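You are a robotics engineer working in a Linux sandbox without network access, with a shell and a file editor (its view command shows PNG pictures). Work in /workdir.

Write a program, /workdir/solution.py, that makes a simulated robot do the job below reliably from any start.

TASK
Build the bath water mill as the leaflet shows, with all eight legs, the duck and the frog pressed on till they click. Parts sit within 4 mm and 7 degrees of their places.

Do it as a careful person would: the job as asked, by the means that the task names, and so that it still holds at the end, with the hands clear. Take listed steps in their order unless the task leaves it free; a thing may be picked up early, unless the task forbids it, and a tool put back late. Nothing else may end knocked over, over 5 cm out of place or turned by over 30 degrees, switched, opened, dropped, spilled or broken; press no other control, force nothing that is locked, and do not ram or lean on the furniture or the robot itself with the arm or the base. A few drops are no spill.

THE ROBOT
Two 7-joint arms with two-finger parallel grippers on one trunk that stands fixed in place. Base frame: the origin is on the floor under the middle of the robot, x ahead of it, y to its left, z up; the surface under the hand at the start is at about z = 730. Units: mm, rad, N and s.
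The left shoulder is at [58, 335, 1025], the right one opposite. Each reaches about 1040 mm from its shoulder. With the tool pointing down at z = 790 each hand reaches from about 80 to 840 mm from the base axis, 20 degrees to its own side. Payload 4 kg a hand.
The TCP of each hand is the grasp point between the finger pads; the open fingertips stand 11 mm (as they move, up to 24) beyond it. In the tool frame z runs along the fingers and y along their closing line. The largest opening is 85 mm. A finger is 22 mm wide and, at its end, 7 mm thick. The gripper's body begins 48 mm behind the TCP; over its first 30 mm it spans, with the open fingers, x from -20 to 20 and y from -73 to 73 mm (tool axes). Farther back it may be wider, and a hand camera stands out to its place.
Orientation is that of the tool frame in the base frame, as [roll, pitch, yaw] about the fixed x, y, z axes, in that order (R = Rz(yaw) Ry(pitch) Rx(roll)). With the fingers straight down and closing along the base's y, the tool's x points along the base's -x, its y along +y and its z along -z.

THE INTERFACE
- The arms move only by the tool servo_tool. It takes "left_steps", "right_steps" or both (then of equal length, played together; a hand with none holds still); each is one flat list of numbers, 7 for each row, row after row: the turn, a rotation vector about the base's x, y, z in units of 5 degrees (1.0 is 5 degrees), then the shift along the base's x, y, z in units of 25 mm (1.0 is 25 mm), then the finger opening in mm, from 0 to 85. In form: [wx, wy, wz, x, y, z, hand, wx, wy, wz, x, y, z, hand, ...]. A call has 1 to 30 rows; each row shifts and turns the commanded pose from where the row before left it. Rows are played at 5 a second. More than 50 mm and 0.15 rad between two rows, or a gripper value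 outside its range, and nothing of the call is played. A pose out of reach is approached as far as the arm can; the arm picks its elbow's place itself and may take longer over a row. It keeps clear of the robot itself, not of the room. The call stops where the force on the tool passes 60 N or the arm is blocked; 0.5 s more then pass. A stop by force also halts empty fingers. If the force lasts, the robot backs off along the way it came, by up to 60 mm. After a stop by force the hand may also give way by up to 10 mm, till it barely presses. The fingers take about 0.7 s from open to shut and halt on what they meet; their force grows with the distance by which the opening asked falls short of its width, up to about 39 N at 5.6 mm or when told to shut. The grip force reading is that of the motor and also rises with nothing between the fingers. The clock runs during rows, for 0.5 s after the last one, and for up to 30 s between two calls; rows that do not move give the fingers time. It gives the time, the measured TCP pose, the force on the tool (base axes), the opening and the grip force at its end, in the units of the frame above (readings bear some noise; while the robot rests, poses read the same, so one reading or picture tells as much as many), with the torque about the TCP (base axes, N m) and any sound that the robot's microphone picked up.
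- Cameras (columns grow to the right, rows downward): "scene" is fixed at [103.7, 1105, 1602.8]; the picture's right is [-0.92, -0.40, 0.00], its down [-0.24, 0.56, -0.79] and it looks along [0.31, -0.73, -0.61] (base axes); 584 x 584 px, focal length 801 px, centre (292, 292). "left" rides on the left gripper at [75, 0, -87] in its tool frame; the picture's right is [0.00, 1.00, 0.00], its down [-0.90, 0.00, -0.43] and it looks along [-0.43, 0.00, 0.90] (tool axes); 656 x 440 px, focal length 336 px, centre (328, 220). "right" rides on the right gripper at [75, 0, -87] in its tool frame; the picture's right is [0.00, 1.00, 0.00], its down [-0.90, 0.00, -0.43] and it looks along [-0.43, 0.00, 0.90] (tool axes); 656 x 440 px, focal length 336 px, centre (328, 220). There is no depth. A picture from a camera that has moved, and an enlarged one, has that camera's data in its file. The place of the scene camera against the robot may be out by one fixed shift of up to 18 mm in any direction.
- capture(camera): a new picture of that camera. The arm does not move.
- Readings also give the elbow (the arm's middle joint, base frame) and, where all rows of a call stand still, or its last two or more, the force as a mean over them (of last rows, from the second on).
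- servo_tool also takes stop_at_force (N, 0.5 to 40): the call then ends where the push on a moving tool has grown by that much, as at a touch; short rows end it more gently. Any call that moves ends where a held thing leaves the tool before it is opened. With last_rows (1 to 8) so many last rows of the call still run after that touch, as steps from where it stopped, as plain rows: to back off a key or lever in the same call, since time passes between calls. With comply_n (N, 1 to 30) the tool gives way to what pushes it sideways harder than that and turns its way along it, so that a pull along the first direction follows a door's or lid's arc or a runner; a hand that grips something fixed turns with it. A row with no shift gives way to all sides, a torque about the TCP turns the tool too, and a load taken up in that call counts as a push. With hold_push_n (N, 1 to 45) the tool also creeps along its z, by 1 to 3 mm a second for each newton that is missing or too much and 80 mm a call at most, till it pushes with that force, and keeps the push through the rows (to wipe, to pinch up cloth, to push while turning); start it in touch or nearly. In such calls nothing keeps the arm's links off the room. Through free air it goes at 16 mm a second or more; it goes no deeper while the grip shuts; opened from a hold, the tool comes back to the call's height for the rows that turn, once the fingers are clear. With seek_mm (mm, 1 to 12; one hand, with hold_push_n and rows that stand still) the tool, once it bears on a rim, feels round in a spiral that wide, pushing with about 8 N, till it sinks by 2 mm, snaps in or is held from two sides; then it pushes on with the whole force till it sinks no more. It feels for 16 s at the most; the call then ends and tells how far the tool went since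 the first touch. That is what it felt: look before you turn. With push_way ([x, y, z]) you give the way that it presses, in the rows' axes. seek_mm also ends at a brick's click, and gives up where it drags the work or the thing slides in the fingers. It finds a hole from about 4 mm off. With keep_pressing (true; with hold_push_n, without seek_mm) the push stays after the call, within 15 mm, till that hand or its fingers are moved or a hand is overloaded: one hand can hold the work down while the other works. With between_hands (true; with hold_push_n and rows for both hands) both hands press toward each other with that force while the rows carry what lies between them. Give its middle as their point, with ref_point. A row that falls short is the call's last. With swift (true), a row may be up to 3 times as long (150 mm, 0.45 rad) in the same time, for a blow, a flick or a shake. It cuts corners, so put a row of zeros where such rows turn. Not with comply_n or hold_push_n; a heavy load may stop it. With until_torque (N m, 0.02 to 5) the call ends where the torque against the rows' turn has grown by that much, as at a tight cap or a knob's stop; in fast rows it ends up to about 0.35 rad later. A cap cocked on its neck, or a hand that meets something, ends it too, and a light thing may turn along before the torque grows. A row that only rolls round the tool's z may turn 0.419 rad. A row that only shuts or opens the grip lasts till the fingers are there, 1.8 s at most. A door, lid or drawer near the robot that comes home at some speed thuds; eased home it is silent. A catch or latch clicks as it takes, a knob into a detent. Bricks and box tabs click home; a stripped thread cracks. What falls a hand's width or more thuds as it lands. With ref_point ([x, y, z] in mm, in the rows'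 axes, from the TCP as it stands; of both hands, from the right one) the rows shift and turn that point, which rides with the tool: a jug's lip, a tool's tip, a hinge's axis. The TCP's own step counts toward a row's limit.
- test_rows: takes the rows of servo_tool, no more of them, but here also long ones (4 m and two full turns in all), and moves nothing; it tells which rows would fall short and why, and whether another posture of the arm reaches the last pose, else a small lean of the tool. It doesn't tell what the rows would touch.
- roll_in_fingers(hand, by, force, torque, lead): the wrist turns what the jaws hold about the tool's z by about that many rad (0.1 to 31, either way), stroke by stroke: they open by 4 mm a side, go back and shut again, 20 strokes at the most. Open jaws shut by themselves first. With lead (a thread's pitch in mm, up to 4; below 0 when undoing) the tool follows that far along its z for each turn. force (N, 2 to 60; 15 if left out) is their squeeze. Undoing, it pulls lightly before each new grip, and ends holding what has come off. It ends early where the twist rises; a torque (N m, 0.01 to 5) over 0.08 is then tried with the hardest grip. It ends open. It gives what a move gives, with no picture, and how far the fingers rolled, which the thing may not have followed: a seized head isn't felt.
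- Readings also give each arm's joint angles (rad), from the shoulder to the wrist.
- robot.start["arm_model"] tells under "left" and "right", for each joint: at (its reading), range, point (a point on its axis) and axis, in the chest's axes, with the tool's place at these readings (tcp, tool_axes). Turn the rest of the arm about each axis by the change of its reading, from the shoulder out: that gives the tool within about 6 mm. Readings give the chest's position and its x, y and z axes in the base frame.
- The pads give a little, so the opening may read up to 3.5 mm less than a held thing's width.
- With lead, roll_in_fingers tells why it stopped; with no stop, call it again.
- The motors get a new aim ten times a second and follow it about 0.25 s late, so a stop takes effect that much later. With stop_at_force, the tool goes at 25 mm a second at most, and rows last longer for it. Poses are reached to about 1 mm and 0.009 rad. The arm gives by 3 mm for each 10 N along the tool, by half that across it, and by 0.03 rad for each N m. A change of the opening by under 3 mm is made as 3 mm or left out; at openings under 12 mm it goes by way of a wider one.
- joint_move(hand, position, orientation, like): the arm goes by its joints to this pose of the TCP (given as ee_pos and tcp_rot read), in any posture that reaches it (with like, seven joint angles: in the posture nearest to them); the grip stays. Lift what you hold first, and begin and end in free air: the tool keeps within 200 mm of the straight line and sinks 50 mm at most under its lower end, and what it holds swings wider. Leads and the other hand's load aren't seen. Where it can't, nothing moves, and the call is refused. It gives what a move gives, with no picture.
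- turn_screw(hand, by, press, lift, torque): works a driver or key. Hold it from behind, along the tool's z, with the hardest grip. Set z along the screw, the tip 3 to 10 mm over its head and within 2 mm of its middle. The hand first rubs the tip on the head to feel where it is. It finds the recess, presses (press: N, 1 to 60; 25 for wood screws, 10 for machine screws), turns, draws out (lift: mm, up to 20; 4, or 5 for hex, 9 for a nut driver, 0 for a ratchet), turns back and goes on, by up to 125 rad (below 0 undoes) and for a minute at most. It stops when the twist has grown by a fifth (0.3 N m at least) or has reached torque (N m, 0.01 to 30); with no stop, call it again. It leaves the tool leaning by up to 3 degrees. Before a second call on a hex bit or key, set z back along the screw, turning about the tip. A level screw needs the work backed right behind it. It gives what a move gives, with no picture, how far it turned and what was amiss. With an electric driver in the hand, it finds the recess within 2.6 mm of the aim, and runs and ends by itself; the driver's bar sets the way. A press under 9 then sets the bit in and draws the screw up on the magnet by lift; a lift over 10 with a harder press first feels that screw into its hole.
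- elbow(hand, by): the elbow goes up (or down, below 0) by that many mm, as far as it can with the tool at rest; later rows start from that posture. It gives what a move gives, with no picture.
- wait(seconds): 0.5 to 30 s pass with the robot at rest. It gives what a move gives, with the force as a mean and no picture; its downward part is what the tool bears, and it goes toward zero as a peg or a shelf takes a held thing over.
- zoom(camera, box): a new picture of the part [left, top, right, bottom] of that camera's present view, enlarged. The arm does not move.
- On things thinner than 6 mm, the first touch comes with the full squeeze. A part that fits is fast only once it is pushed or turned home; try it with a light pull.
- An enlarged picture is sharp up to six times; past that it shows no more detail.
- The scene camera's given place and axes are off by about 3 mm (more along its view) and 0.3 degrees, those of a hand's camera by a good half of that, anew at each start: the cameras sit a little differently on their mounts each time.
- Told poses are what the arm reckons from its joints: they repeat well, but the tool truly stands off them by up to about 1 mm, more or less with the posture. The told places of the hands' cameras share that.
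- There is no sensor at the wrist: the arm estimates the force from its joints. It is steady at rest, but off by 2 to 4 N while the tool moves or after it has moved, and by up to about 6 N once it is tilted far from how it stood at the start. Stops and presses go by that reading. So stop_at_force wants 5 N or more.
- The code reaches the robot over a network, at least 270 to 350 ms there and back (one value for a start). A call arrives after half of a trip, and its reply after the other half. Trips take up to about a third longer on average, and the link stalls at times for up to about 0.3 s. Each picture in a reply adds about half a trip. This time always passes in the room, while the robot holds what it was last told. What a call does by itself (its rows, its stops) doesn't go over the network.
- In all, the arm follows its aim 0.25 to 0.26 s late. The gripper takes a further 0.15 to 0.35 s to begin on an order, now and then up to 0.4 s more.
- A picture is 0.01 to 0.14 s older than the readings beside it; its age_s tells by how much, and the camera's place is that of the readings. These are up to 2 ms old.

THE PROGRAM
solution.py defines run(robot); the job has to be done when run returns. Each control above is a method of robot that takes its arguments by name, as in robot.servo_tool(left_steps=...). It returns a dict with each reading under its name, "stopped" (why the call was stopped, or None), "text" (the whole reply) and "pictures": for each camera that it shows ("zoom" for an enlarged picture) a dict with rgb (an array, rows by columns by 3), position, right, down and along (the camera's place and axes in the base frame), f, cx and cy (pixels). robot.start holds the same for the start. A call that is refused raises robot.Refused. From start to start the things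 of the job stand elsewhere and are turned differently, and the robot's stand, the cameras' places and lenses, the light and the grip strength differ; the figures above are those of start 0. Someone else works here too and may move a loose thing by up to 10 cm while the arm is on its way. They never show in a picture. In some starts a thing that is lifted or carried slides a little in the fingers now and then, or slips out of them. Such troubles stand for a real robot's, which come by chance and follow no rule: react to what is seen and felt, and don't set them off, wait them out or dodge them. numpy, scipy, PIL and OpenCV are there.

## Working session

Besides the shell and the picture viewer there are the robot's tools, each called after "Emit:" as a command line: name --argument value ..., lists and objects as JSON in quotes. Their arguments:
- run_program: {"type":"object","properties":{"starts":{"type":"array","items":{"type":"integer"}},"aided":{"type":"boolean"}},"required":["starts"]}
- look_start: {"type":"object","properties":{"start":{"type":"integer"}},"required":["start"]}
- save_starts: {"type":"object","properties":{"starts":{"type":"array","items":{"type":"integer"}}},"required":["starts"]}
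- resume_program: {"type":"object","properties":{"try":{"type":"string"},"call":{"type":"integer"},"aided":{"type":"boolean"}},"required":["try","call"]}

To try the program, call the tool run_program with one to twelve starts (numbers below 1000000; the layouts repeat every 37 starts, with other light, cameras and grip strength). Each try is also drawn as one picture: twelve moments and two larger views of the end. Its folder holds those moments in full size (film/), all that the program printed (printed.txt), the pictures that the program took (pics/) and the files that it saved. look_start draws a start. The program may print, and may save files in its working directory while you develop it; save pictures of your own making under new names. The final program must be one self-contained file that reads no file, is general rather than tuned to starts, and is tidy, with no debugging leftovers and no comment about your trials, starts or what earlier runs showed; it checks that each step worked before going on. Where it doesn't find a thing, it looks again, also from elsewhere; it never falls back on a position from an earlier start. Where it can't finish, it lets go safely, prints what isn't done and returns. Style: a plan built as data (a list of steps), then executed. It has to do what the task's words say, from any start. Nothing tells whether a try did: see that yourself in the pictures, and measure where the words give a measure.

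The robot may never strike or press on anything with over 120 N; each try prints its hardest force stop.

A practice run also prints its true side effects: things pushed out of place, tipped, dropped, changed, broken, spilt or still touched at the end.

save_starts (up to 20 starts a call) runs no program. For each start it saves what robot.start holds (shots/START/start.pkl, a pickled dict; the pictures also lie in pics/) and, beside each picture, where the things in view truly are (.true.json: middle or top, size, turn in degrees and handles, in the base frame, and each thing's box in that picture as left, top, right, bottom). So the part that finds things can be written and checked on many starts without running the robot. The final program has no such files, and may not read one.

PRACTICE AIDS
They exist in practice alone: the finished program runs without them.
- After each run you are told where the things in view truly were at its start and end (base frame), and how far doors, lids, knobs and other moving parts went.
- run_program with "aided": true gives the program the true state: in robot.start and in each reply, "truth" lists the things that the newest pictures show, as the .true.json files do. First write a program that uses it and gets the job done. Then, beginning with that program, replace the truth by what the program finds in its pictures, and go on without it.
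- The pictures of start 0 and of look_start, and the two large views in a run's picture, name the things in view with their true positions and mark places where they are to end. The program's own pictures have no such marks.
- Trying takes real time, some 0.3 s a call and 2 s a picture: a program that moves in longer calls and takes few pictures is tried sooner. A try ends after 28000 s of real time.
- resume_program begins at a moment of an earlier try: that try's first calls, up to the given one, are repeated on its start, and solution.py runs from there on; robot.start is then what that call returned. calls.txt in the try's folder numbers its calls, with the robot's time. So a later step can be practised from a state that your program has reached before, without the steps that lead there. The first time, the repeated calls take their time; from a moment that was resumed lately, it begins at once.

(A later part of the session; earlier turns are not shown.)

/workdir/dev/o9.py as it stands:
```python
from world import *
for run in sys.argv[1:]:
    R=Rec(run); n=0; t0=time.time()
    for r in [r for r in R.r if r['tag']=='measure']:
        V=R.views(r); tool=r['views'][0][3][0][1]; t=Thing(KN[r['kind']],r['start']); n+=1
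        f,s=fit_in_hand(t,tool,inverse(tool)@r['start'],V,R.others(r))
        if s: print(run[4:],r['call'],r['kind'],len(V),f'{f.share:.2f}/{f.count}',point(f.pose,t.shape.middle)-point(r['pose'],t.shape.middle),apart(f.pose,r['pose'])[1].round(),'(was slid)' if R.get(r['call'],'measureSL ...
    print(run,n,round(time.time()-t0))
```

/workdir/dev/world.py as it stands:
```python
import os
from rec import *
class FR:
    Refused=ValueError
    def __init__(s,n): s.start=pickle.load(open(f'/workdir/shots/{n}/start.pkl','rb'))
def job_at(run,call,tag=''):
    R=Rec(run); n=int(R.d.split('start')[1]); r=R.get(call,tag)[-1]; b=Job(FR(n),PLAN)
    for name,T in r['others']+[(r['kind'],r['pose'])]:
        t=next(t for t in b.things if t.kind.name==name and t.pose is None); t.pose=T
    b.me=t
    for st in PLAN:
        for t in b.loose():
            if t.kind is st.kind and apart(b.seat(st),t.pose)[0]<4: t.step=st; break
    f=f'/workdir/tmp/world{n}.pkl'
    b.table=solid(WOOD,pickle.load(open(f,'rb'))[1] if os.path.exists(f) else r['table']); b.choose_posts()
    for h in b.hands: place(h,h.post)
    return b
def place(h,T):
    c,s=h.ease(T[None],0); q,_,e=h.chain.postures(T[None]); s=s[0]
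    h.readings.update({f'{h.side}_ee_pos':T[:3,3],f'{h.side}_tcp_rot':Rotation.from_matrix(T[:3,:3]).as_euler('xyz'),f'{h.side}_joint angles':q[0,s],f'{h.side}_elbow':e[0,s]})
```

```bash
cd /workdir; cat src/46_hand.py src/50_planner.py
```

```text
# ---------------------------------------------------------------- one hand

DOWN = np.diag([-1.0, 1, -1])
ARMS_APART, HEADROOM, HIGH, WIDE = 170, 80, 995, 85


class Mishap(Exception):
    """Something went otherwise than planned."""


class Lost(Mishap):
    """Things are not where they were."""


class Refusal(Mishap):
    """The robot would not make a move."""


class Hand:
    def __init__(self, robot, side, readings):
        self.robot, self.side, self.readings = robot, side, readings
        self.sign = 1 if side == 'left' else -1
        self.chain = Chain(readings['arm_model'][side], pose(readings['chest position'], np.array(readings['chest axes']).T))
        first = readings['pictures'][side]
        self.mount, self.gain, self.lens = camera_mount(first), wood_gain([first]), first
        self.opening, self.gap, self.held, self.grip, self.first_grip = WIDE, None, None, None, None
        self.other, self.post, self.post_bones, self.bias, self.shunned = None, None, None, None, []

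    def read(self, name):
        return np.array(self.readings[f'{self.side}_{name}'])

    @property
    def tool(self):
        return pose(self.read('ee_pos'), Rotation.from_euler('xyz', self.read('tcp_rot')).as_matrix())

    @property
    def width(self):
        return round(float(self.read('grip_width')))

    @property
    def posture(self):
        return self.read('joint angles')

    @property
    def bones(self):
        return self.chain.bones(self.tool, self.read('elbow'))

    @property
    def body(self):
        """The hand's skin, with what it holds."""
        own = hand_skin(5 * round(self.width / 5))
        if self.held is None:
            return own
        load = apply(self.grip, self.held.shape.skin)
        return Skin(np.r_[own.points, load], np.r_[own.coarseness, np.full(len(load), 3)])

    def ease(self, tools, headroom=HEADROOM):
        """How awkward each tool pose is (inf: out of reach), and the best swivel for it."""
        q, room, elbows = self.chain.postures(tools)
        higher, more_room, _ = self.chain.postures(shifted(tools, headroom * EZ))
        room = np.minimum(room, more_room) * (np.abs(higher - q).max(-1) < 1.2) * (elbows[..., 2] > TABLE + 230)
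        cost = np.where(room > 0.08, 0.12 / np.clip(room, 0.08, 0.6) - 0.2, np.inf) + 0.3 * (SWIVELS + 0.6 * self.sign) ** 2
        rows, swivel = np.arange(len(tools)), cost.argmin(1)
        cost, bones = cost[rows, swivel], self.chain.bones(tools, elbows[rows, swivel])
        cost[bones[:, 6:, 0].min(1) < 160] = np.inf
        if self.other.post is not None:
            cost[separation(bones + 50 * EZ, self.other.post_bones) < ARMS_APART + 10] = np.inf
        for tool in self.shunned:
            aside = np.linalg.norm(tools[:, :2, 3] - tool[:2, 3], axis=1)
            cost += 3 * ((aside < 20) & (apart(tools, tool)[1] < 20))
        return cost, swivel

    def call(self, control, **arguments):
        try:
            reply = getattr(self.robot, control)(**arguments)
        except self.robot.Refused as refusal:
            raise Refusal(f'{control} was refused: {refusal}') from None
        self.readings.update(reply)
        if self.held is not None:
            self.held.pose = self.tool @ self.grip
            self.held.clicked |= any('heard' in line and 'snap' in line for line in reply['text'].splitlines())
            if self.width < 8 and not self.held.clicked:
                lost, self.held = self.held, None
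                lost.pose = None
                raise Mishap(f'the {lost.kind.name} slipped out')
        return reply

    def play(self, steps, **options):
        """Plays rows of a turn (rad) and a shift (mm); tells whether all of them ran."""
        rows = np.c_[steps / np.repeat([np.radians(5), 25], 3), np.full(len(steps), self.opening)]
        return not any(self.call('servo_tool', **{f'{self.side}_steps': rows[i:i + 30].ravel().tolist()}, **options)['stopped']
                       for i in range(0, len(rows), 30))

    def glide(self, goal, pace=25, guard=None):
        """Goes straight to a pose, by pace mm a row; tells whether it did so without a touch of guard N."""
        here = self.tool
        step = np.r_[log_rot(goal[:3, :3] @ here[:3, :3].T), goal[:3, 3] - here[:3, 3]]
        count = int(max(np.linalg.norm(step[:3]) / 0.08, np.linalg.norm(step[3:]) / pace)) + 1
        return self.play(np.tile(step / count, (count, 1)), **({'stop_at_force': guard} if guard else {}))

    def go(self, goal, pace=25, guard=None):
        """Glides to a pose that ought to be free."""
        free = self.glide(goal, pace, guard)
        if free and max(apart(self.tool, goal)) > 2:
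            free = self.glide(goal, pace, guard)
        if not free or max(apart(self.tool, goal)) > 5:
            self.shunned.append(goal)
            raise Mishap(f'the {self.side} hand fell short')

    def rise(self, mm, pace=15):
        self.glide(shifted(self.tool, mm * EZ), pace)

    def back_off(self, mm):
        """Rises, unless the hand is high already or the other arm is over it."""
        if self.tool[2, 3] < HIGH and separation(self.bones + mm * EZ, self.other.bones) > ARMS_APART - 20:
            self.rise(mm)

    def swing(self, path):
        """Follows a line of postures by the joints, in shorter pieces if that is refused; tells whether it did."""
        tool = self.chain.forward(path[-1])[0]
        try:
            reply = self.call('joint_move', hand=self.side, position=tool[:3, 3].tolist(), like=path[-1].tolist(),
                              orientation=Rotation.from_matrix(tool[:3, :3]).as_euler('xyz').tolist())
        except Refusal:
            return len(path) > 7 and all(map(self.swing, np.array_split(path, 2)))
        if reply['stopped']:
            raise Mishap(f'the {self.side} arm was stopped: {reply["stopped"]}')
        return True

    def fingers(self, opening):
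        if min(opening, WIDE) != self.opening:
            self.opening = float(min(opening, WIDE))
            self.play(np.zeros((1, 6)))
            self.play(np.zeros((2, 6)))

    def press(self, newtons, **options):
        self.play(np.zeros((9, 6)), hold_push_n=newtons, push_way=[0, 0, -1], **options)

    def ease_off(self, unloaded):
        """Rises till the tool hardly presses, given what the upward force read in free air."""
        for _ in range(3):
            push = self.read('ft_force')[2] - unloaded
            if push > 5:
                self.rise(0.35 * push, 4)

    def picture(self, at=None, radius=None):
        """A new picture, and where the hands are; with at, it is enlarged to show that radius round this point."""
        control, arguments = 'capture', {}
        if at is not None:
            local, size = point(inverse(self.tool @ self.mount), at), np.array(self.lens['rgb'].shape[1::-1])
            scale = self.lens['f'] / max(local[2], 1)
            half = size * max(radius * scale / size[1], 0.11)
            if half[1] < 0.45 * size[1]:
                middle = np.clip(local[:2] * scale + (self.lens['cx'], self.lens['cy']), half, size - half)
                control, arguments = 'zoom', {'box': np.r_[middle - half, middle + half].tolist()}
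        picture = self.call(control, camera=self.side, **arguments)['pictures']['zoom' if arguments else self.side]
        return dict(picture, hands=[([s for s, _ in gripper(hand.width)], hand.tool) for hand in (self, self.other)])

    def view(self, at=None, radius=None):
        return self.view_of(self.picture(at, radius))

    def view_of(self, picture):
        view = View(picture, camera_of(picture) @ inverse(MOUNT) @ self.mount, self.gain)
        view.hands = [s for solids, tool in picture['hands'] for s in silhouettes(solids, tool, view)]
        return view


def separation(bones, others):
    return np.linalg.norm(bones[..., None, :] - others, axis=-1).min((-1, -2))


def viewpoints(target, distances, slopes, headings=np.arange(0, 360, 30), twists=np.arange(0, 360, 45)):
    """Tool poses whose camera looks at the target, from these slopes off the vertical; at twist 0 the camera is underneath."""
    distance, slope, azimuth, twist = grid(distances, slopes, headings, twists).T
    rot = turn(EZ, azimuth) @ turn(EY, slope) @ turn(EZ, twist + 90) @ DOWN
    return pose(target - distance[:, None] * rot[:, :, 2], rot) @ inverse(MOUNT)


# ---------------------------------------------------------------- choosing grasps

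Move = namedtuple('Move', 'cost hand thing grasp width gap rest')
Push = namedtuple('Push', 'cost hand thing start way')
RUN_UP, STROKE = 8, 60
STEEPEST, TIGHTEST, REGRASP = 68, 1.4, 3.0
PICK_GAPS, RELEASE_GAP = (10, 7, 4.5, 2.5), 4


def grasp_costs(hands, relief, poses, twins, grasps, gaps=(RELEASE_GAP,), askew=12, bystanders=None):
    """What it costs each hand to hold a part at each pose by each grasp; the best twin and finger gap for that.

    bystanders: the relief of what must not get between the fingers.
    """
    tools = poses[:, None, None] @ (twins[:, None] @ grasps.pose)
    shape, tools = tools.shape[:3], tools.reshape(-1, 4, 4)
    tilt, roll = angle(tools[:, :3, 2], -EZ), np.abs(90 - angle(tools[:, :3, 1], EZ))
    cost, gap = np.full((len(hands), len(tools)), np.inf), np.zeros(len(tools))
    some = np.flatnonzero((tilt < STEEPEST) & (roll < askew))
    for part in np.array_split(some, len(some) // 3000 + 1):
        cost[:, part] = [hand.ease(tools[part])[0] + 0.7 * (tilt[part] / 45) ** 2 + roll[part] / 20 for hand in hands]
    widths = np.broadcast_to(grasps.width, shape).ravel()
    for width in np.unique(widths):
        some = np.flatnonzero((widths == width) & np.isfinite(cost).any(0))
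        fitting = [min(g, (WIDE - width) / 2) for g in gaps]
        room = np.array([relief.clearance(tools[some], hand_skin(width, g)) for g in fitting])
        if bystanders:
            room = np.minimum(room, [bystanders.clearance(tools[some], jaws_skin(width, g)) for g in fitting])
        best = room.max(0)
        cost[:, some] += np.where(best >= TIGHTEST, 1.5 * (ROOMY / np.maximum(best, TIGHTEST) - 1), np.inf)
        gap[some] = np.array(fitting)[room.argmax(0)]
    cost = cost.reshape(-1, *shape) + grasps.cost / 2
    return cost.min(2), cost.argmin(2), gap.reshape(shape)


def free_spots(relief, table, count):
    """Flat places on the table with much room round them, well away from its edge and from each other."""
    points = grid(np.arange(280, 760, 10), np.arange(-560, 561, 10), [TABLE])
    points[:, 2] = relief.height(points)
    points = points[(beyond(table.planes, points) < -55) & (points[:, 2] < TABLE + 10)]
    room = np.full(len(points), 110.0)
    for radius in range(100, 0, -5):
        step = relief.height(points[:, None] + lathe([(radius, 0)], sides=48)) - points[:, 2:]
        room[(step.max(1) > (1.5 if radius < 35 else 10)) | ((step.min(1) < -1.5) & (radius < 35))] = radius
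    worth, chosen = np.where(room >= 35, room - 0.12 * np.linalg.norm(points[:, :2] - (480, 0), axis=1), -np.inf), []
    while len(chosen) < count and np.isfinite(worth).any():
        chosen.append(points[worth.argmax()])
        worth[np.linalg.norm(points - chosen[-1], axis=1) < 110] = -np.inf
    return chosen


def rest_poses(kind, relief, table):
    """Poses in which a part can be left at free spots."""
    poses, axis = [], HANDLING[kind].axis
    for spot, rest in itertools.product(free_spots(relief, table, 6), HANDLING[kind].rests):
        alike = len(kind.twins) > 2 and abs(rest @ axis)[2] > 0.99
        for rot in turn(EZ, np.arange(0, 1 if alike else 360, 30)) @ rest:
            poses.append(pose(spot - np.r_[(rot @ kind.shape.middle)[:2], (kind.shape.corners @ rot[2]).min()], rot))
    poses = np.reshape(poses, (-1, 4, 4))
    body = Skin(kind.shape.skin, np.full(len(kind.shape.skin), 2))
    return poses[relief.clearance(shifted(poses, 5 * EZ), body) > 4]


class Options:
    """The ways to move one loose part: straight to a seat, or to a rest from which it can get there.

    It takes the relief of the table both with the part and without it.
    """

    def __init__(self, hands, relief, without, thing):
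        self.hands, self.thing, self.kind, self.without = hands, thing, thing.kind, without
        self.grasps, self.level = HANDLING[thing.kind].grasps, levelling(thing.kind, thing.pose)
        self.picks, self.twins, self.gaps = self.costs(relief, (thing.pose @ self.level)[None], PICK_GAPS, without)

    def costs(self, relief, poses, gaps=(RELEASE_GAP,), bystanders=None):
        askew = 28 if HANDLING[self.kind].axis is None else 12
        return grasp_costs(self.hands, relief, poses, self.kind.twins, self.grasps, gaps, askew, bystanders)

    def seating(self, seat):
        return np.where(self.grasps.firm, self.costs(self.without, (seat @ self.level)[None])[0], np.inf)

    def best(self, onward, rests=(None,)):
        """The cheapest move, given what it costs to go on with each hand, destination and grasp; or None."""
        total = self.picks + onward
        if not np.isfinite(total).any():
            return None
        hand, place, grasp = np.unravel_index(total.argmin(), total.shape)
        twin = self.twins[hand, 0, grasp]
        return Move(total.min(), self.hands[hand], self.thing, self.level @ self.kind.twins[twin] @ self.grasps.pose[grasp],
                    self.grasps.width[grasp], self.gaps[0, twin, grasp], rests[place])

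    def direct(self, seat):
        return self.best(self.seating(seat))

    def by_rest(self, table, seat=None):
        """A move to a rest; with a seat, to one from which at most three more moves lead there."""
        if not np.isfinite(self.picks).any():
            return None
        rests = rest_poses(self.kind, self.without, table)
        holding = self.costs(self.without, rests)[0]
        togo = np.where(rests[:, 2, 2] > 0.99, 0.0, 1.0)
        if seat is not None:
            togo = (holding + self.seating(seat)).min((0, 2))
            for _ in range(2):
                onward = (holding + togo[:, None]).min(1, keepdims=True, initial=np.inf)
                togo = np.minimum(togo, (holding + onward).min((0, 2)) + 2 * REGRASP)
        return self.best(holding + togo[:, None] + REGRASP, rests @ inverse(self.level))


def best_push(hands, relief, without, table, thing):
    """The best push with the shut fingertips that brings a part into the open, or None; without lacks the part."""
    ways, middle, fingers = turn(EZ, np.arange(0, 360, 15)) @ EX, thing.middle, hand_skin(0)
    own, strokes = apply(thing.pose, thing.shape.skin), np.linspace(0, STROKE, 6)[1:, None, None] * ways
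    core = Skin(0.6 * (own - middle) + middle, np.ones(len(own)))
    around = lathe([(thing.shape.reach * k + 20, 0) for k in (0.3, 0.8, 1.3)])
    crowding = np.minimum(without.height((middle + strokes[-1])[:, None] + around) - TABLE, 50).mean(1)
    free = np.min([without.clearance(pose(by), core) for by in strokes], 0) > 0
    free &= beyond(table.planes, middle + strokes[-1]) < -70
    azimuth, tilt, spin = grid(np.arange(0, 360, 30), (0, 20, 40, 55), np.arange(0, 360, 90)).T
    rots = turn(EZ, azimuth) @ turn(EY, tilt) @ turn(EZ, spin) @ DOWN
    tools = pose(middle - tip(0) * rots[:, :, 2], rots)
    tools = shifted(tools, np.outer(own[:, 2].min() + 6 - apply(tools, fingers.points)[..., 2].min(1), EZ))
    found = []
    for k in np.flatnonzero(free):
        starts = shifted(tools, -(np.max((middle - own) @ ways[k]) + RUN_UP + 9) * ways[k])
        room = np.min([relief.clearance(starts, fingers)]
                      + [without.clearance(shifted(starts, by), fingers) for by in strokes[:, k]], 0)
        cost = np.where(room >= TIGHTEST, ROOMY / np.maximum(room, TIGHTEST), np.inf) + crowding[k] / 3 + (tilt / 45) ** 2
        for hand in hands:
            total = cost + hand.ease(starts)[0] + hand.ease(shifted(starts, STROKE * ways[k]))[0]
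            found.append(Push(total.min(), hand, thing, starts[total.argmin()], ways[k]))
    return min((push for push in found if np.isfinite(push.cost)), key=lambda push: push.cost, default=None)
```

```bash
cd /workdir; cat src/10_geom.py src/30_vision.py src/33_kinds.py
```

```text
import contextlib
import copy
import functools
import itertools
from collections import Counter, namedtuple

import cv2
import numpy as np
from scipy import ndimage
from scipy.spatial import ConvexHull
from scipy.spatial.transform import Rotation

# ---------------------------------------------------------------- geometry

EX, EY, EZ = np.eye(3)
TABLE = 730.0


def unit(v):
    v = np.asarray(v, float)
    return v / np.maximum(np.linalg.norm(v, axis=-1, keepdims=True), 1e-12)


def turn(axis, degrees):
    """Rotation matrices about an axis; degrees may be an array."""
    return Rotation.from_rotvec(np.radians(np.multiply.outer(degrees, unit(axis)))).as_matrix()


def log_rot(rot):
    return Rotation.from_matrix(rot).as_rotvec()


def exp_rot(vec):
    return Rotation.from_rotvec(vec).as_matrix()


def angle(a, b):
    """Angle between two directions in degrees."""
    return np.degrees(np.arccos(np.clip(np.sum(unit(a) * unit(b), -1), -1, 1)))


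def align(a, b):
    """The least rotation that takes direction a to direction b."""
    return exp_rot(unit(np.cross(a, b) + 1e-12 * np.roll(a, 1)) * np.radians(angle(a, b)))


def pose(at=(0, 0, 0), rot=np.eye(3)):
    """Homogeneous transforms from positions and rotations (either may be a stack)."""
    at, rot = np.asarray(at, float), np.asarray(rot, float)
    out = np.zeros(np.broadcast_shapes(at.shape[:-1], rot.shape[:-2]) + (4, 4))
    out[..., :3, :3], out[..., :3, 3], out[..., 3, 3] = rot, at, 1
    return out


def inverse(t):
    rot = np.swapaxes(t[..., :3, :3], -1, -2)
    return pose(-(rot @ t[..., :3, 3:])[..., 0], rot)


def apply(t, points):
    return np.asarray(points, float) @ np.swapaxes(t[..., :3, :3], -1, -2) + t[..., None, :3, 3]


def point(t, p):
    return t[..., :3, :3] @ np.asarray(p, float) + t[..., :3, 3]


def shifted(t, by):
    return pose(t[..., :3, 3] + by, t[..., :3, :3])


def turned(t, rot, about):
    return pose(rot @ (t[:3, 3] - about) + about, rot @ t[:3, :3])


def grid(*axes):
    return np.stack(np.meshgrid(*axes, indexing='ij'), -1).reshape(-1, len(axes)).astype(float)


def spins(axis, step):
    return pose(rot=turn(axis, np.arange(0, 360, step)))


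def product(a, b):
    """Every transform of a times every transform of b."""
    return (a[:, None] @ b[None]).reshape(-1, 4, 4)


def apart(a, b):
    """Distance (mm) and angle (degrees) between poses."""
    trace = np.sum(a[..., :3, :3] * b[..., :3, :3], (-1, -2))
    return np.linalg.norm(a[..., :3, 3] - b[..., :3, 3], axis=-1), np.degrees(np.arccos(np.clip((trace - 1) / 2, -1, 1)))


# ---------------------------------------------------------------- pictures

WOOD_RGB = np.array([132.0, 98.0, 69.0])
HUES = [  # colour, hue from, hue to, least saturation
    (WOOD, 12, 31, 0.25), (TAN, 31, 42, 0.33), (RED, -4, 12, 0.4), (PINK, -50, -4, 0.2), (ORANGE, 13, 31, 0.67),
    (YELLOW, 37, 62, 0.67), (YELLOW, 41.5, 62, 0.52), (YELLOW, 43, 55, 0.43), (GREEN, 68, 145, 0.25),
    (TEAL, 168, 203, 0.25), (BLUE, 207, 250, 0.28), (RUST, 12, 20, 0.58)]
PAINTS = (RED, PINK, ORANGE, YELLOW, GREEN, TEAL, BLUE, RUST)
PASSES_FOR = np.eye(13, dtype=bool)  # rust is red that mirrors the wood, or orange in the shade
PASSES_FOR[RUST, [RED, ORANGE]] = True
MOUNT = pose((75, 0, -87.3), np.array([[0, 1, 0], [-0.9026, 0, -0.4304], [-0.4304, 0, 0.9026]]).T)
Silhouette = namedtuple('Silhouette', 'colour corners normals offsets box faces')
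Fit = namedtuple('Fit', 'pose share count drifts doubts', defaults=((), ()))


def wood_gain(pictures):
    """Channel gains that give the table top its usual colour."""
    rgb = np.concatenate([cv2.blur(p['rgb'], (5, 5))[::4, ::4].reshape(-1, 3) for p in pictures]).astype('f4')
    h, s, v = cv2.cvtColor(rgb[None] / 255, cv2.COLOR_RGB2HSV)[0].T
    wood = (h > 10) & (h < 48) & (s > 0.25) & (s < 0.67) & (v > 0.15)
    if wood.sum() < 200:
        return np.ones(3)
    return WOOD_RGB / rgb[wood & (h < np.percentile(h[wood], 70))].mean(0)


def camera_of(picture):
    return pose(picture['position'], np.array([picture[k] for k in ('right', 'down', 'along')], float).T)


class View:
    """One picture with its camera, and a colour class for each pixel. DARK means hidden, as by a finger."""

    def __init__(self, picture, camera, gain, dark=0.5):
        self.camera, self.f, self.centre = camera, picture['f'], np.array([picture['cx'], picture['cy']]) - 0.5
        self.rgb = cv2.GaussianBlur(picture['rgb'].astype('f4') * gain.astype('f4'), (0, 0), 0.7)
        self.size = np.array(self.rgb.shape[1::-1])
        h, s, v = cv2.split(cv2.cvtColor(self.rgb / 255, cv2.COLOR_RGB2HSV))
        h = (h + 90) % 360 - 90
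        label = np.zeros(h.shape, 'u1')
        for colour, low, high, least in HUES:
            label[(h >= low) & (h < high) & (s > least)] = colour
        label[(s < 0.24) & (v > 0.5)] = WHITE
        grey = ((s < 0.3) & (v < dark) & ~np.isin(label, PAINTS)) | (v < 0.06)
        label[cv2.morphologyEx(grey.astype('u1'), cv2.MORPH_OPEN, np.ones((5, 5), 'u1')) > 0] = DARK
        self.label = np.pad(label, 1, constant_values=DARK)
        self.known, self.hands, self.doubt = {}, [], None

    def shift(self, by):
        self.camera, self.known = shifted(self.camera, by), {}

    def pixels(self, local):
        return local[..., :2] * (self.f / np.maximum(local[..., 2:], 1e-3)) + self.centre

    def classes(self, uv):
        i = np.clip(uv + 1.5, 0, self.size + 1).astype(int)
        return self.label[i[..., 1], i[..., 0]]

    def at(self, points):
        return self.classes(self.pixels(apply(inverse(self.camera), points)))

    def covers(self, things):
        """The silhouettes of the hands and of these things, which may hide others."""
        keys = [(id(t.shape), t.pose.tobytes()) for t in things]
        for key, thing in zip(keys, things):
                self.known[key] = silhouettes(thing.shape.solids, thing.pose, self)
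        return self.hands + [s for key in keys for s in self.known[key]]


def before_camera(local, near=15.0):
    """Cuts a convex solid at the camera's near plane."""
    front = local[:, 2] > near
    if front.all() or not front.any():
        return local[front]
    a, b = local[front][:, None], local[~front][None]
    cut = a + (b - a) * (a[..., 2:] - near) / (a[..., 2:] - b[..., 2:])
    return np.concatenate([local[front], cut.reshape(-1, 3)])


def silhouette(view, colour, local, faces=None):
    """A convex solid's outline: its corners (camera frame) and the outward normals and offsets of its sides."""
    uv = view.pixels(local)
    order = cv2.convexHull(uv.astype('f4'), returnPoints=False)[:, 0]
    side = uv[np.roll(order, -1)] - uv[order]
    normals = unit(side[:, ::-1] * (1, -1))
    return Silhouette(colour, local[order], normals, np.sum(normals * uv[order], 1), (uv.min(0), uv.max(0)), faces)


def silhouettes(solids, where, view):
    to_camera, found = inverse(view.camera) @ where, []
    for part in solids:
        part = moved(part, to_camera)
        local = before_camera(part.corners)
        if len(local) > 2:
            found.append(silhouette(view, part.colour, local, part.planes[part.planes[:, 3] > 0]))
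    return [s for s in found if (s.box[1] > 0).all() and (s.box[0] < view.size).all()]


def along(outer, spacing):
    """Evenly spaced points on a silhouette, with its normals there."""
    side = np.roll(outer.corners, -1, 0) - outer.corners
    length = np.linalg.norm(side, axis=1) + 1e-9
    ends = np.cumsum(length)
    at = np.arange(spacing / 2, ends[-1], spacing)
    i = np.searchsorted(ends, at)
    return outer.corners[i] + side[i] * (1 - (ends[i] - at) / length[i])[:, None], outer.normals[i]


def uncovered(view, local, normal, colours, covers, alike=True):
    """Which outline points are neither behind a cover nor (with alike) against one of their own colour."""
    uv = view.pixels(local) + 2 * normal
    keep = np.all((uv > 5) & (uv < view.size - 6), 1)
    keep &= (view.classes(uv + normal) != DARK) | ((colours == WHITE) & (view.classes(uv - 5 * normal) != DARK))
    if not covers:
        return keep
    boxes = np.array([c.box for c in covers])
    near = np.all((uv > boxes[:, :1] - 2) & (uv < boxes[:, 1:] + 2), -1)
    for k in np.flatnonzero((near & keep).any(1)):
        cover, test = covers[k], np.flatnonzero(near[k] & keep)
        outside = (uv[test] @ cover.normals.T - cover.offsets).max(1, initial=-1)
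        same = (colours[test] == abs(cover.colour)) & alike
        keep[test[same & (outside < 0)]] = False
        test = test[~same & (outside < 1)]
        if len(test):
            keep[test] = (local[test] @ cover.faces[:, :3].T + cover.faces[:, 3]).max(1, initial=-9) > -0.3
    return keep


def outline(shape, where, view, covers=()):
    """The visible points of a shape's outline: camera-frame points, outward normals in the picture, colours."""
    spacing = np.clip(shape.reach / 22, 1.2, 3.0)
    own = silhouettes(shape.solids, where, view)
    found = [(*along(s, spacing), s.colour) for s in own if s.colour > 0]
    if not found:
        return np.zeros((0, 3)), np.zeros((0, 2)), np.zeros(0, int)
    local, normal = np.concatenate([f[0] for f in found]), np.concatenate([f[1] for f in found])
    colours = np.concatenate([np.full(len(f[0]), f[2]) for f in found])
    covers = own + list(covers)
    keep = uncovered(view, local, normal, colours, covers)
    pieces = [(local[keep], normal[keep], colours[keep])]
    to_camera = inverse(view.camera) @ where
    for colour, top, bottom in shape.holes:
        top, bottom = apply(to_camera, top), apply(to_camera, bottom)
        if min(top[:, 2].min(), bottom[:, 2].min()) > 15:
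            rim, out = along(silhouette(view, colour, top), spacing / 2)
            far = silhouette(view, colour, bottom)
            colours = np.full(len(rim), colour)
            keep = ((view.pixels(rim) - 2 * out) @ far.normals.T - far.offsets).max(1) < -2
            keep &= uncovered(view, rim, -out, colours, covers, alike=False)
            pieces.append((rim[keep], -out[keep], colours[keep]))
    return [np.concatenate(column) for column in zip(*pieces)]


def find_edges(view, uv, normal, colours, reach):
    """How many pixels outward the colour's edge lies from each point (NaN: none within reach)."""
    t = np.arange(-reach - 3, reach + 4)
    seen = view.classes(uv[:, None] + t[:, None] * normal[:, None])
    inside = np.cumsum(PASSES_FOR[seen, colours[:, None]], 1)
    inside = np.pad(inside, ((0, 0), (1, 0)))
    step = (2 * inside[:, 3:-3] - inside[:, :-6] - inside[:, 6:]) / 3
    at = t[2:-3] + 0.5
    best = np.argmax(np.where(step > 0.6, step - 0.6 * np.abs(at) / reach, -9), 1)
    rows = np.arange(len(uv))
    valid = (step[rows, best] > 0.6) & ((seen[rows, best + 5] != DARK) | (colours == WHITE))
    fine = at[best][:, None] + np.arange(-3, 3.1, 0.5)
    spots = (uv[:, None] + fine[..., None] * normal[:, None]).astype('f4')
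    rgb = cv2.remap(view.rgb, spots[..., 0], spots[..., 1], cv2.INTER_LINEAR, borderMode=cv2.BORDER_REPLICATE)
    way = unit(rgb[:, :2].mean(1) - rgb[:, -2:].mean(1))
    slope = np.maximum(np.sum((rgb[:, :-2] - rgb[:, 2:]) * way[:, None], -1), 0)
    slope = np.maximum(slope - 0.35 * slope.max(1, keepdims=True), 0) + 1e-6
    return np.where(valid, np.sum(slope * fine[:, 1:-1], 1) / slope.sum(1), np.nan)


def edge_terms(shape, where, view, covers, reach_mm):
    """The outline's misses in mm, their derivatives by a turn and a shift, pixel sizes, and its point count."""
    local, normal, colours = outline(shape, where, view, covers)
    if len(local) == 0:
        return np.zeros(0), np.zeros((0, 6)), np.zeros(0), 0
    scale = local[:, 2] / view.f
    reach = int(np.clip(reach_mm / np.median(scale), 2.5, 70))
    miss = find_edges(view, view.pixels(local), normal, colours, reach) * scale
    ok = ~np.isnan(miss)
    local, normal = local[ok], normal[ok]
    way = np.c_[normal, -np.sum(normal * local[:, :2], 1) / local[:, 2]] @ view.camera[:3, :3].T
    arm = apply(view.camera, local) - point(where, shape.middle)
    return miss[ok], np.c_[np.cross(arm, way), way], scale[ok], len(ok)


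COARSE, FINE = (9, 6, 4, 2.5, 1.5, 1, 0.8), (3, 2, 1.2, 0.8)
FREE = (30, 30, 30, 30, 30, 30)
LEVEL = (0.5, 0.5, 30, 30, 30, 30)
FLAT = (0.1, 0.1, 20, 30, 30, 0.3)


def fit(shape, start, views, others=(), spread=FREE, reaches=COARSE, prior=None, axes=np.eye(3), slack=0.8, depth=0.012):
    """Moves a shape until its outline lies on its colours' edges; tells which share of the outline then does.

    spread: how far (degrees about, mm along the axes) it is expected to be from the prior pose.
    slack, depth: how far each view may be out, in mm (unless it has a doubt of its own) and along its sight, as a
    share of the distance. These drifts are estimated along with the pose; doubts are their covariances.
    """
    where, prior, axes = start, start if prior is None else prior, np.kron(np.eye(2), axes)
    stiff = axes @ np.diag(1 / (np.array(spread) * np.repeat([np.pi / 180, 1], 3)) ** 2) @ axes.T
    covers = [v.covers(others) for v in views]
    sights = [depth * (point(start, shape.middle) - v.camera[:3, 3]) for v in views]
    firm = [np.linalg.inv((mm ** 2 * np.eye(3) if v.doubt is None else v.doubt) + np.outer(s, s))
            for v, s, mm in zip(views, sights, np.broadcast_to(slack, len(views)))]
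    drifts = np.zeros((len(views), 3))
    for reach in reaches:
        terms = [edge_terms(shape, shifted(where, d), v, c, reach) for v, c, d in zip(views, covers, drifts)]
        terms = [(miss + slope[:, 3:] @ d, slope, scale, n) for (miss, slope, scale, n), d in zip(terms, drifts)]
        off = np.r_[log_rot(prior[:3, :3] @ where[:3, :3].T), point(prior, shape.middle) - point(where, shape.middle)]
        move = np.zeros(6)
        for band in (1.0, 0.25, 0.1):
            lhs, rhs, parts = stiff, stiff @ off, []
            for (miss, slope, scale, _), drift, hold in zip(terms, drifts, firm):
                rest = miss - slope @ move - slope[:, 3:] @ drift
                noise = 0.5 * scale + 0.06
                weight = 1 / (1 + (rest / np.maximum(band * reach, noise)) ** 2) ** 2
                weight /= 4 * noise ** 2 + (0.4 * max(reach - 1.5, 0)) ** 2
                h, g = slope.T @ (slope * weight[:, None]), slope.T @ (weight * miss)
                give = np.linalg.inv(h[3:, 3:] + hold)
                lhs, rhs = lhs + h - h[:, 3:] @ give @ h[3:], rhs + g - h[:, 3:] @ give @ g[3:]
                parts.append((give, h, g))
            move = np.linalg.solve(lhs, rhs)
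            drifts = [give @ (g[3:] - h[3:] @ move) for give, h, g in parts]
        where = shifted(turned(where, exp_rot(move[:3]), point(where, shape.middle)), move[3:])
    hits = sum(np.sum(np.abs(miss - slope @ move - slope[:, 3:] @ d) < np.maximum(0.6, 0.9 * scale))
               for (miss, slope, scale, _), d in zip(terms, drifts))
    count = sum(t[3] for t in terms)
    return Fit(where, hits / (count + 5), count, drifts, [give for give, _, _ in parts])


def camera_mount(picture):
    """Where a hand camera truly sits in the tool frame, from how it sees its own open finger pads."""
    solids = []
    for side in (-1, 1):
        solids += [(DARK, pad_corners((side * 42.5, side * 49), 10.7) + (0.3, 0, 0)),
                   (-DARK, grid((-10, 10), (side * 46.5, side * 57.5), (-45, 6))),
                   (-DARK, grid((-20, 20), (side * 38.5, side * 57.5), (-45, -24)))]
    found = fit(Shape(solids), pose(), [View(picture, MOUNT, wood_gain([picture]), dark=0.58)],
                spread=(0.01, 0.01, 0.01, 3, 3, 3), reaches=(5, 3, 2, 1, 0.8, 0.8), slack=0.01, depth=0)
    return shifted(MOUNT, -found.pose[:3, 3])


# ---------------------------------------------------------------- kinds of things

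ONCE, HALF_TURNS, ROUND = pose()[None], spins(EZ, 180), spins(EZ, 15)


class Kind:
    """What is known about a kind of thing."""

    def __init__(self, name, shape, twins=ONCE, lookalikes=(), tumbled=0.0, boxy=False, headings=(0, 360), sure=0.8):
        self.name, self.shape = name, shape
        self.twins = twins  # turns that leave it the same
        self.lookalikes = lookalikes  # turns and slides that leave its outline much the same
        self.tumbled = tumbled  # how likely it is not to stand upright; 0: it lies flat on the table
        self.boxy = boxy  # it comes to rest on a flat side
        self.headings = headings  # between which it is turned on the table
        self.sure = sure  # the share of its outline that leaves no doubt

    def alike(self, a, b, mm, degrees):
        far = np.linalg.norm(point(a, self.shape.middle) - point(b, self.shape.middle))
        return far < mm and apart(a @ self.twins, b)[1].min() < degrees


class Thing:
    def __init__(self, kind, where=None):
        self.kind, self.shape, self.pose = kind, kind.shape, where
        self.step = None  # the step of the plan that has put it on the mill
        self.clicked = False

    @property
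    def middle(self):
        return point(self.pose, self.shape.middle)


def slides(axis, *distances):
    return [pose(side * mm * axis) for mm in distances for side in (-1, 1)]


def rolls(middle, *degrees):
    return [turned(pose(), turn(EX, each), middle * EZ) for each in degrees]


def leg_kind(name, colour):
    return Kind(name, leg_shape(colour), ROUND, rolls(LEG_LENGTH / 2, 180) + slides(EZ, 15), 0.9)


def wheel_kind(name, colour):
    return Kind(name, wheel_shape(colour), product(HALF_TURNS, spins(EY, 15)), tumbled=0.3)


LEAFLET = Kind('leaflet', leaflet_shape(), headings=(-30, 30), sure=0.6)
LEG_BOARD = Kind('leg board', leg_board_shape(), headings=(-125, -55), sure=0.5)
WHEEL_BOARD = Kind('wheel board', wheel_board_shape(), headings=(-125, -55), sure=0.5)
BASE = Kind('base', base_shape(), HALF_TURNS)
RED_LEG, GREEN_LEG = leg_kind('red leg', RED), leg_kind('green leg', GREEN)
BEAM = Kind('beam', beam_shape(), HALF_TURNS, slides(EX, 20, 40, 60, 80) + rolls(12, 0, 90, -90), 0.3, boxy=True)
ORANGE_WHEEL, PINK_WHEEL = wheel_kind('orange wheel', ORANGE), wheel_kind('pink wheel', PINK)
DECK = Kind('deck', deck_shape(), HALF_TURNS, slides(EX, 20, 40, 60) + slides(EY, 0, 20)[1:], 0.1, True, sure=0.7)
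HOPPER = Kind('hopper', hopper_shape(), ROUND, tumbled=0.7)
FROG = Kind('frog', frog_shape(), lookalikes=spins(EZ, 40)[1:], tumbled=0.7, sure=0.75)
DUCK = Kind('duck', duck_shape(), tumbled=0.8)
```

```bash
cd /workdir; nproc; ls runs | tail -20; cd dev; for r in 14 20 24 25 21 39 41 43 45 47 49 52; do (python o9.py 019_start$r > ../tmp/o9_$r.txt 2>&1 &) ; sleep 8; done; sleep 60; cat ../tmp/o9_*.txt
```

```text
2
016_start23
016_start24
016_start25
016_start26
016_start3
017_start14
018_start14
019_start14
019_start20
019_start21
019_start24
019_start25
019_start39
019_start41
019_start43
019_start45
019_start47
019_start49
019_start52
020_start25
start14 65 red leg 2 0.66/135 [ 0.04  0.15 -0.39] 2.0 (was slid)
start14 691 green leg 2 0.68/151 [-0.09  0.24 -0.48] 2.0 
start14 694 green leg 2 0.59/155 [ 0.08  0.66 -0.63] 3.0 
start14 755 green leg 1 0.85/105 [-13.38   0.82  -0.83] 16.0 
019_start14 81 29
start20 60 red leg 1 0.90/100 [  0.51  -1.17 -31.25] 2.0 
start20 65 red leg 1 0.91/100 [  0.41  -0.03 -31.18] 0.0 
start20 70 red leg 1 0.90/105 [  0.17   0.35 -34.36] 3.0 
start20 75 red leg 1 0.87/108 [  0.12   0.01 -32.92] 2.0 
start20 80 red leg 1 0.88/100 [ -0.16  -0.42 -31.41] 2.0 
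start20 85 red leg 1 0.94/102 [  0.15   0.35 -30.83] 1.0 
start20 90 red leg 1 0.85/107 [ -0.38  -0.47 -34.86] 1.0 
start20 95 red leg 1 0.95/101 [  0.17   1.42 -34.41] 2.0 
start20 163 red leg 1 0.88/97 [-0.12  0.07 -1.53] 4.0 (was slid)
start20 195 red leg 2 0.63/171 [-1.36 -0.46 -2.67] 1.0 
019_start20 91 31
019_start21 68 33
start24 762 hopper 1 0.77/39 [-5.24 -1.26 15.01] 39.0 
019_start24 81 34
start25 214 red leg 2 0.66/188 [-0.68  1.79  1.79] 5.0 (was slid)
start25 223 red leg 2 0.55/191 [ 0.67 -1.78 -1.69] 3.0 (was slid)
019_start25 21 10
start39 58 red leg 1 0.87/96 [ 0.76  1.23 -2.82] 7.0 
start39 65 red leg 2 0.69/143 [ 1.38  1.11 -2.05] 5.0 
019_start39 86 49
start41 159 red leg 2 0.58/166 [-0.01 -0.54  0.75] 2.0 
019_start41 84 62
start43 504 green leg 2 0.88/144 [ 0.22  1.43 -0.58] 5.0 (was slid)
start43 507 green leg 2 0.83/145 [ 0.14  0.82 -0.2 ] 2.0 
019_start43 77 70
start45 74 red leg 2 0.52/169 [6.17 3.63 0.58] 29.0 
start45 178 red leg 1 0.88/107 [-0.5  -0.41 -7.78] 10.0 (was slid)
start45 184 red leg 2 0.95/172 [3.23 0.71 0.21] 12.0 (was slid)
start45 439 orange wheel 1 0.74/90 [  2.44  17.38 -30.17] 1.0 (was slid)
start45 444 orange wheel 2 0.57/173 [-26.84  18.67 -11.68] 29.0 (was slid)
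019_start45 78 61
start47 59 red leg 2 0.63/127 [-0.1  -0.11 -0.13] 1.0 
start47 207 red leg 1 0.76/111 [ 8.21 -0.7  -6.88] 22.0 
start47 211 red leg 1 0.79/89 [ 0.33 -5.11 -8.83] 13.0 
start47 607 green leg 1 0.86/106 [ 2.11  1.2  -7.91] 29.0 
019_start47 76 56
019_start49 77 54
019_start52 78 49
```

```bash
cd /workdir; cat dev/lg.sh dev/show.py; W=220 dev/lg.sh 019_start14 750 775; echo; W=220 dev/lg.sh 019_start24 755 775; echo;  W=220 dev/lg.sh 019_start45 60 85; echo;  W=220 dev/lg.sh 019_start45 430 460; echo; W=220 dev/lg.sh 019_start47 200 225; echo;  W=220 dev/lg.sh 019_start47 600 620
```

```text
#!/bin/bash
# lg.sh run from to  (call numbers) [grep -v pattern]
f=$(ls -d /workdir/runs/$1* | head -1)/log.txt
awk -v a=$2 -v b=$3 '{ if (match($0,/ c[0-9]+\]/)) c=substr($0,RSTART+2,RLENGTH-3)+0; if (c>=a && c<=b) print }' $f | grep -Ev "${4:-^$}" | sed -E 's/^\[[0-9]+ c([0-9]+)\] */\1 /; s/true\[[^]]*\] //; s/\[ +/[/g; s/ +/ /g; s/\. / /g; s/\.\]/]/g; s/stopped in row ([0-9]+) \([a-z]+ hand\): the force on the tool changed by[^[]*/touch row \1 /' | cut -c1-${W:-170}
import sys,glob,cv2,numpy as np
d=sys.argv[1]; d=sorted(glob.glob(f'/workdir/runs/{d}*'),key=len)[0]
fs=[f for a in sys.argv[2:] for f in sorted(glob.glob(f'{d}/f{int(a.split(":")[0]):04d}_{a.split(":")[1] if ":" in a else ""}*.jpg'))]
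ims=[]
for f in fs:
    im=cv2.imread(f)
    for i in range(0,im.shape[1],656):
        p=im[:,i:i+656].copy(); cv2.putText(p,f.split('/')[-1][1:-4],(5,20),0,.6,(255,255,255),2); ims.append(p)
c=3 if len(ims) not in(1,2,4) else 2; c=min(c,len(ims))
while len(ims)%c: ims.append(ims[0]*0)
S=np.vstack([np.hstack(ims[i:i+c]) for i in range(0,len(ims),c)])
if c==3: S=cv2.resize(S,None,fx=.8,fy=.8,interpolation=cv2.INTER_AREA)
cv2.imwrite('/workdir/tmp/a.png',S)
752 shut 20.9 F [0.5 -0.1 1.2]
755 measure 0.55/112 mv=[-0.2 0.5 0.2] rot=[0.1 0.6 1.4] d=[-0.7 -0 0.5] tilt=90 yaw=83.0
761 watch 0.83/553 mv=[-0.2 -0.4 -0.1] rot=[-0 0 -0] [-0.7 -0.4 -0.2 0.5 -0.5 -0.5]
761 measure 0.69/178 mv=[1.1 -0.3 -0.1] rot=[1.4 -1.6 0.1] d=[0.3 -0.6 -0.6] tilt=2 yaw=12.0
764 watch 0.80/540 mv=[-0 -0.6 -0.1] rot=[-0 0 0] [-0.6 -0.5 -0.3 0.6 -0.6 -0.6]
764 measure 0.67/179 mv=[1.3 -0.4 -0.3] rot=[1.4 -1.4 0 ] d=[0.2 -0.9 -1.4] tilt=1 yaw=12.0
765 ! right servo_tool touch row 10 [458.9 91.7 888.1] [-0.4 0.7 -0.4]
766 press 10 {} clicked=False at [459.5 91.8 880.1] F [-1.1 -1.5 10 ]
767 ! right servo_tool None heard: snap / stops so far: 3 [460 92.7 878.8] [-1.7 -2.8 21.7]
767 press 22 {} clicked=True at [460 92.7 878.8] F [-1.7 -2.8 21.7]
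769 let go at [459.7 92.8 879 ] F [0.4 1.9 4.2] part [-95.1 -14 89.4]

759 shut 53.6 F [-2.2 -2.1 -0.3]
762 measure 0.42/68 mv=[-0.2 -0.4 -0.3] rot=[0 0.5 0 ] d=[0.6 0.5 -0.8] tilt=0 yaw=-73.0
767 watch 0.81/368 mv=[-0.1 0.7 0.1] rot=[0 0 0] [-0.1 0.3 -0.1 -0 0.7 0.7]
767 measure 0.67/190 mv=[3.1 -1.3 0.6] rot=[-0.3 -0.3 0 ] d=[2.7 -0.5 -0.2] tilt=0 yaw=67.0
770 watch 0.82/363 mv=[0 0.4 0.1] rot=[0 -0 0] [0.1 0.2 0.3 -0.1 0.8 0.6]
770 measure 0.68/174 mv=[3 -1.3 0.5] rot=[-0.3 -0.4 0 ] d=[3 -0.4 0.1] tilt=0 yaw=67.0
771 let go at [612.4 -64 914.2] F [-2.1 -2.8 -0.8] part [58.2 20.5 131.1]

62 watch 0.82/190 mv=[-0 0 -0] rot=[0 0 0] [0 0 0 0 0.4 -0.3]
62 measure 0.58/123 mv=[1.5 0.6 0.4] rot=[-0.1 0.3 0 ] d=[1.2 0.4 -0.1] tilt=1 yaw=-153.0
65 watch 0.83/190 mv=[0.2 -0 -0 ] rot=[-0 0 0] [0 0 0 0 0.2 -0.2]
65 measure 0.47/143 mv=[1.3 0.5 -0 ] rot=[-0.1 0.2 0 ] d=[1.5 0 -0.1] tilt=1 yaw=-153.0
68 watch 0.84/191 mv=[0.1 0 -0 ] rot=[0 0 0] [0 0 0 0.1 0.8 -0.6]
68 measure 0.50/139 mv=[1.5 0.6 -0.2] rot=[-0.2 0.4 0 ] d=[2.2 0.5 -0.4] tilt=0 yaw=-153.0
71 watch 0.81/189 mv=[0.2 -0.1 -0 ] rot=[0 0 0] [0 0 0 0 0.2 -0.1]
71 measure 0.57/121 mv=[0.8 0.4 -0.1] rot=[-0 0.5 0 ] d=[1.3 0.2 0 ] tilt=1 yaw=-153.0
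74 watch 0.89/192 mv=[0.1 0 -0 ] rot=[0 -0 0] [0 0 0 0.1 0.7 -0.5]
74 measure 0.47/143 mv=[1.2 0.3 -0.6] rot=[-0.1 0.3 0 ] d=[2.1 0.6 -0.7] tilt=0 yaw=-154.0
76 ! left servo_tool touch row 10 [772.8 78 796.6] [0.8 0.5 3.5]
77 press 10 {} clicked=False at [772.5 78.1 796.2] F [-2.2 1.9 10.4]
78 ! left servo_tool stopped in row 9 (left hand): it sank and bears again, or is held from the left tool went since the first touch: [-0.5, 0.3, -7.0] [772.4 78.4 789.1] [-0.6 -1.3 2.3]
78 press 10 {'seek_mm': 2.5} clicked=False at [772.4 78.4 789.1] F [-0.6 -1.3 2.3]
79 ! left servo_tool None heard: snap [772.8 78.1 787.2] [-10 3.9 22.6]
79 press 22 {} clicked=True at [772.8 78.1 787.2] F [-10 3.9 22.6]
82 let go at [772.9 78.2 787.3] F [-1.1 0.4 5.6] part [95.8 56.8 14.2]

430 confirm 0.93/164 mv=[-0.3 -0.4 -0 ] rot=[0.1 -0.3 0 ] d=[-0.1 0.2 -0.7] tilt=4 yaw=-95.0
436 shut 36.0 F [-1.2 -1.9 1.1]
439 measure 0.03/141 mv=[-0.4 -2.3 -0.3] rot=[-0 -0 0.2] 
439 measureSLID 0.74/90 mv=[2 15.1 -30.5] rot=[-1.1 0.3 -0.2] d=[-0 0.3 -1.3] tilt=38 yaw=-96.0
444 watch 0.80/373 mv=[0 -0.4 0.1] rot=[-0 -0 -0.1] [0 -0.3 0.1 -0 -0.3 0.4]
444 measure 0.03/238 mv=[0.7 -0.9 -2.1] rot=[0.2 -0.1 0.1] 
444 measureSLID 0.62/178 mv=[0 0.4 -0.4] rot=[2 2.5 -0.2] d=[-0.6 0.6 -0.8] tilt=78 yaw=-33.0
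447 watch 0.82/358 mv=[-0.1 -0.3 0.1] rot=[-0 -0 -0.1] [-0.1 -0.1 0.3 -0 -0.4 0.4]
447 measure 0.60/160 mv=[0.6 0.1 0.5] rot=[-0 -0 -0.2] d=[-0.4 0.7 -0.8] tilt=79 yaw=-35.0
450 watch 0.80/358 mv=[-0.1 -0.3 0.1] rot=[-0 -0 -0.1] [-0.1 -0.2 0.2 0 -0 0.2]
450 measure 0.60/159 mv=[0 0.2 -0.5] rot=[-0.1 0.1 -0.2] d=[-0.2 1.4 -0.5] tilt=79 yaw=-35.0
453 watch 0.82/368 mv=[-0 -0.4 0.1] rot=[-0 -0 -0.1] [-0.1 -0.2 0.2 -0 -0.7 0.6]
453 measure 0.62/162 mv=[-0 0.4 -0.7] rot=[0 -0 -0.1] d=[-0.1 0.4 -0.3] tilt=79 yaw=-34.0
454 let go at [677.4 115.3 865.4] F [-0.1 -0.6 -0.3] part [-42.6 20.4 82.4]

204 shut 20.9 F [1.3 0.3 0.2]
207 measure 0.40/110 mv=[0.4 -0.6 0.6] rot=[0.2 -0.1 -0.5] d=[0.4 -0.5 -0.5] tilt=109 yaw=174.0
211 measure 0.36/112 mv=[-0 1.2 1.7] rot=[-1.1 -0 -0.6] d=[1 0.1 0.3] tilt=88 yaw=93.0
213 ! left servo_tool touch row 14 [620.7 339.5 757.3] [-2.3 -0.9 0.2]
213 let go at [620.7 339.5 757.3] F [-2.3 -0.9 0.2] part [296.7 188.9 10.7]
225 inspect-refine red leg 0.98/243 mv=[-2.4 -0.8 -1.4] turn=4 z=[-0.01, -1.0, 0.0] d=[0.4 -0.4 -0.6] tilt=90 yaw=179.0
225 MOVE red leg: left red leg at [618.4 309.6 740.4] z0.0 cost 1.9 w21 gap 10.0 tilt 35 lean 55 rest None

604 shut 20.9 F [3.2 0.7 0.3]
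607 measure 0.52/97 mv=[0.3 -0.2 -0.1] rot=[-0.2 0.4 -0.1] d=[0.4 -0.8 -0.1] tilt=90 yaw=120.0
612 watch 0.80/480 mv=[0 -1 0.2] rot=[-0 0 0] [0.2 -0.5 0.7 -0.1 -0.2 0.5]
612 measure 0.70/182 mv=[0.4 0.4 1.7] rot=[0.7 -0.5 0 ] d=[-0.4 0.4 1 ] tilt=0 yaw=13.0
615 watch 0.80/490 mv=[0 -1 0.2] rot=[-0 0 0] [0.2 -0.5 0.6 -0.1 -0.5 0.7]
615 measure 0.62/179 mv=[0.7 0.2 1.6] rot=[0.6 -0.5 0 ] d=[0.5 0.2 0.5] tilt=1 yaw=13.0
618 watch 0.81/491 mv=[0.1 -0.8 0.2] rot=[-0 0 0] [0.4 -0.3 0.5 -0.2 -0.9 0.8]
618 measure 0.63/181 mv=[0.7 0.3 1.2] rot=[0.7 -0.5 0 ] d=[0.4 0.4 0.5] tilt=1 yaw=13.0
619 ! left servo_tool touch row 13 [377.7 26.1 861.7] [1.3 -0.9 3.2]
620 ! left servo_tool None heard: snap [378.3 25.9 860.2] [2.8 2.7 22.9]
620 press 22 {} clicked=True at [378.3 25.9 860.2] F [2.8 2.7 22.9]
```

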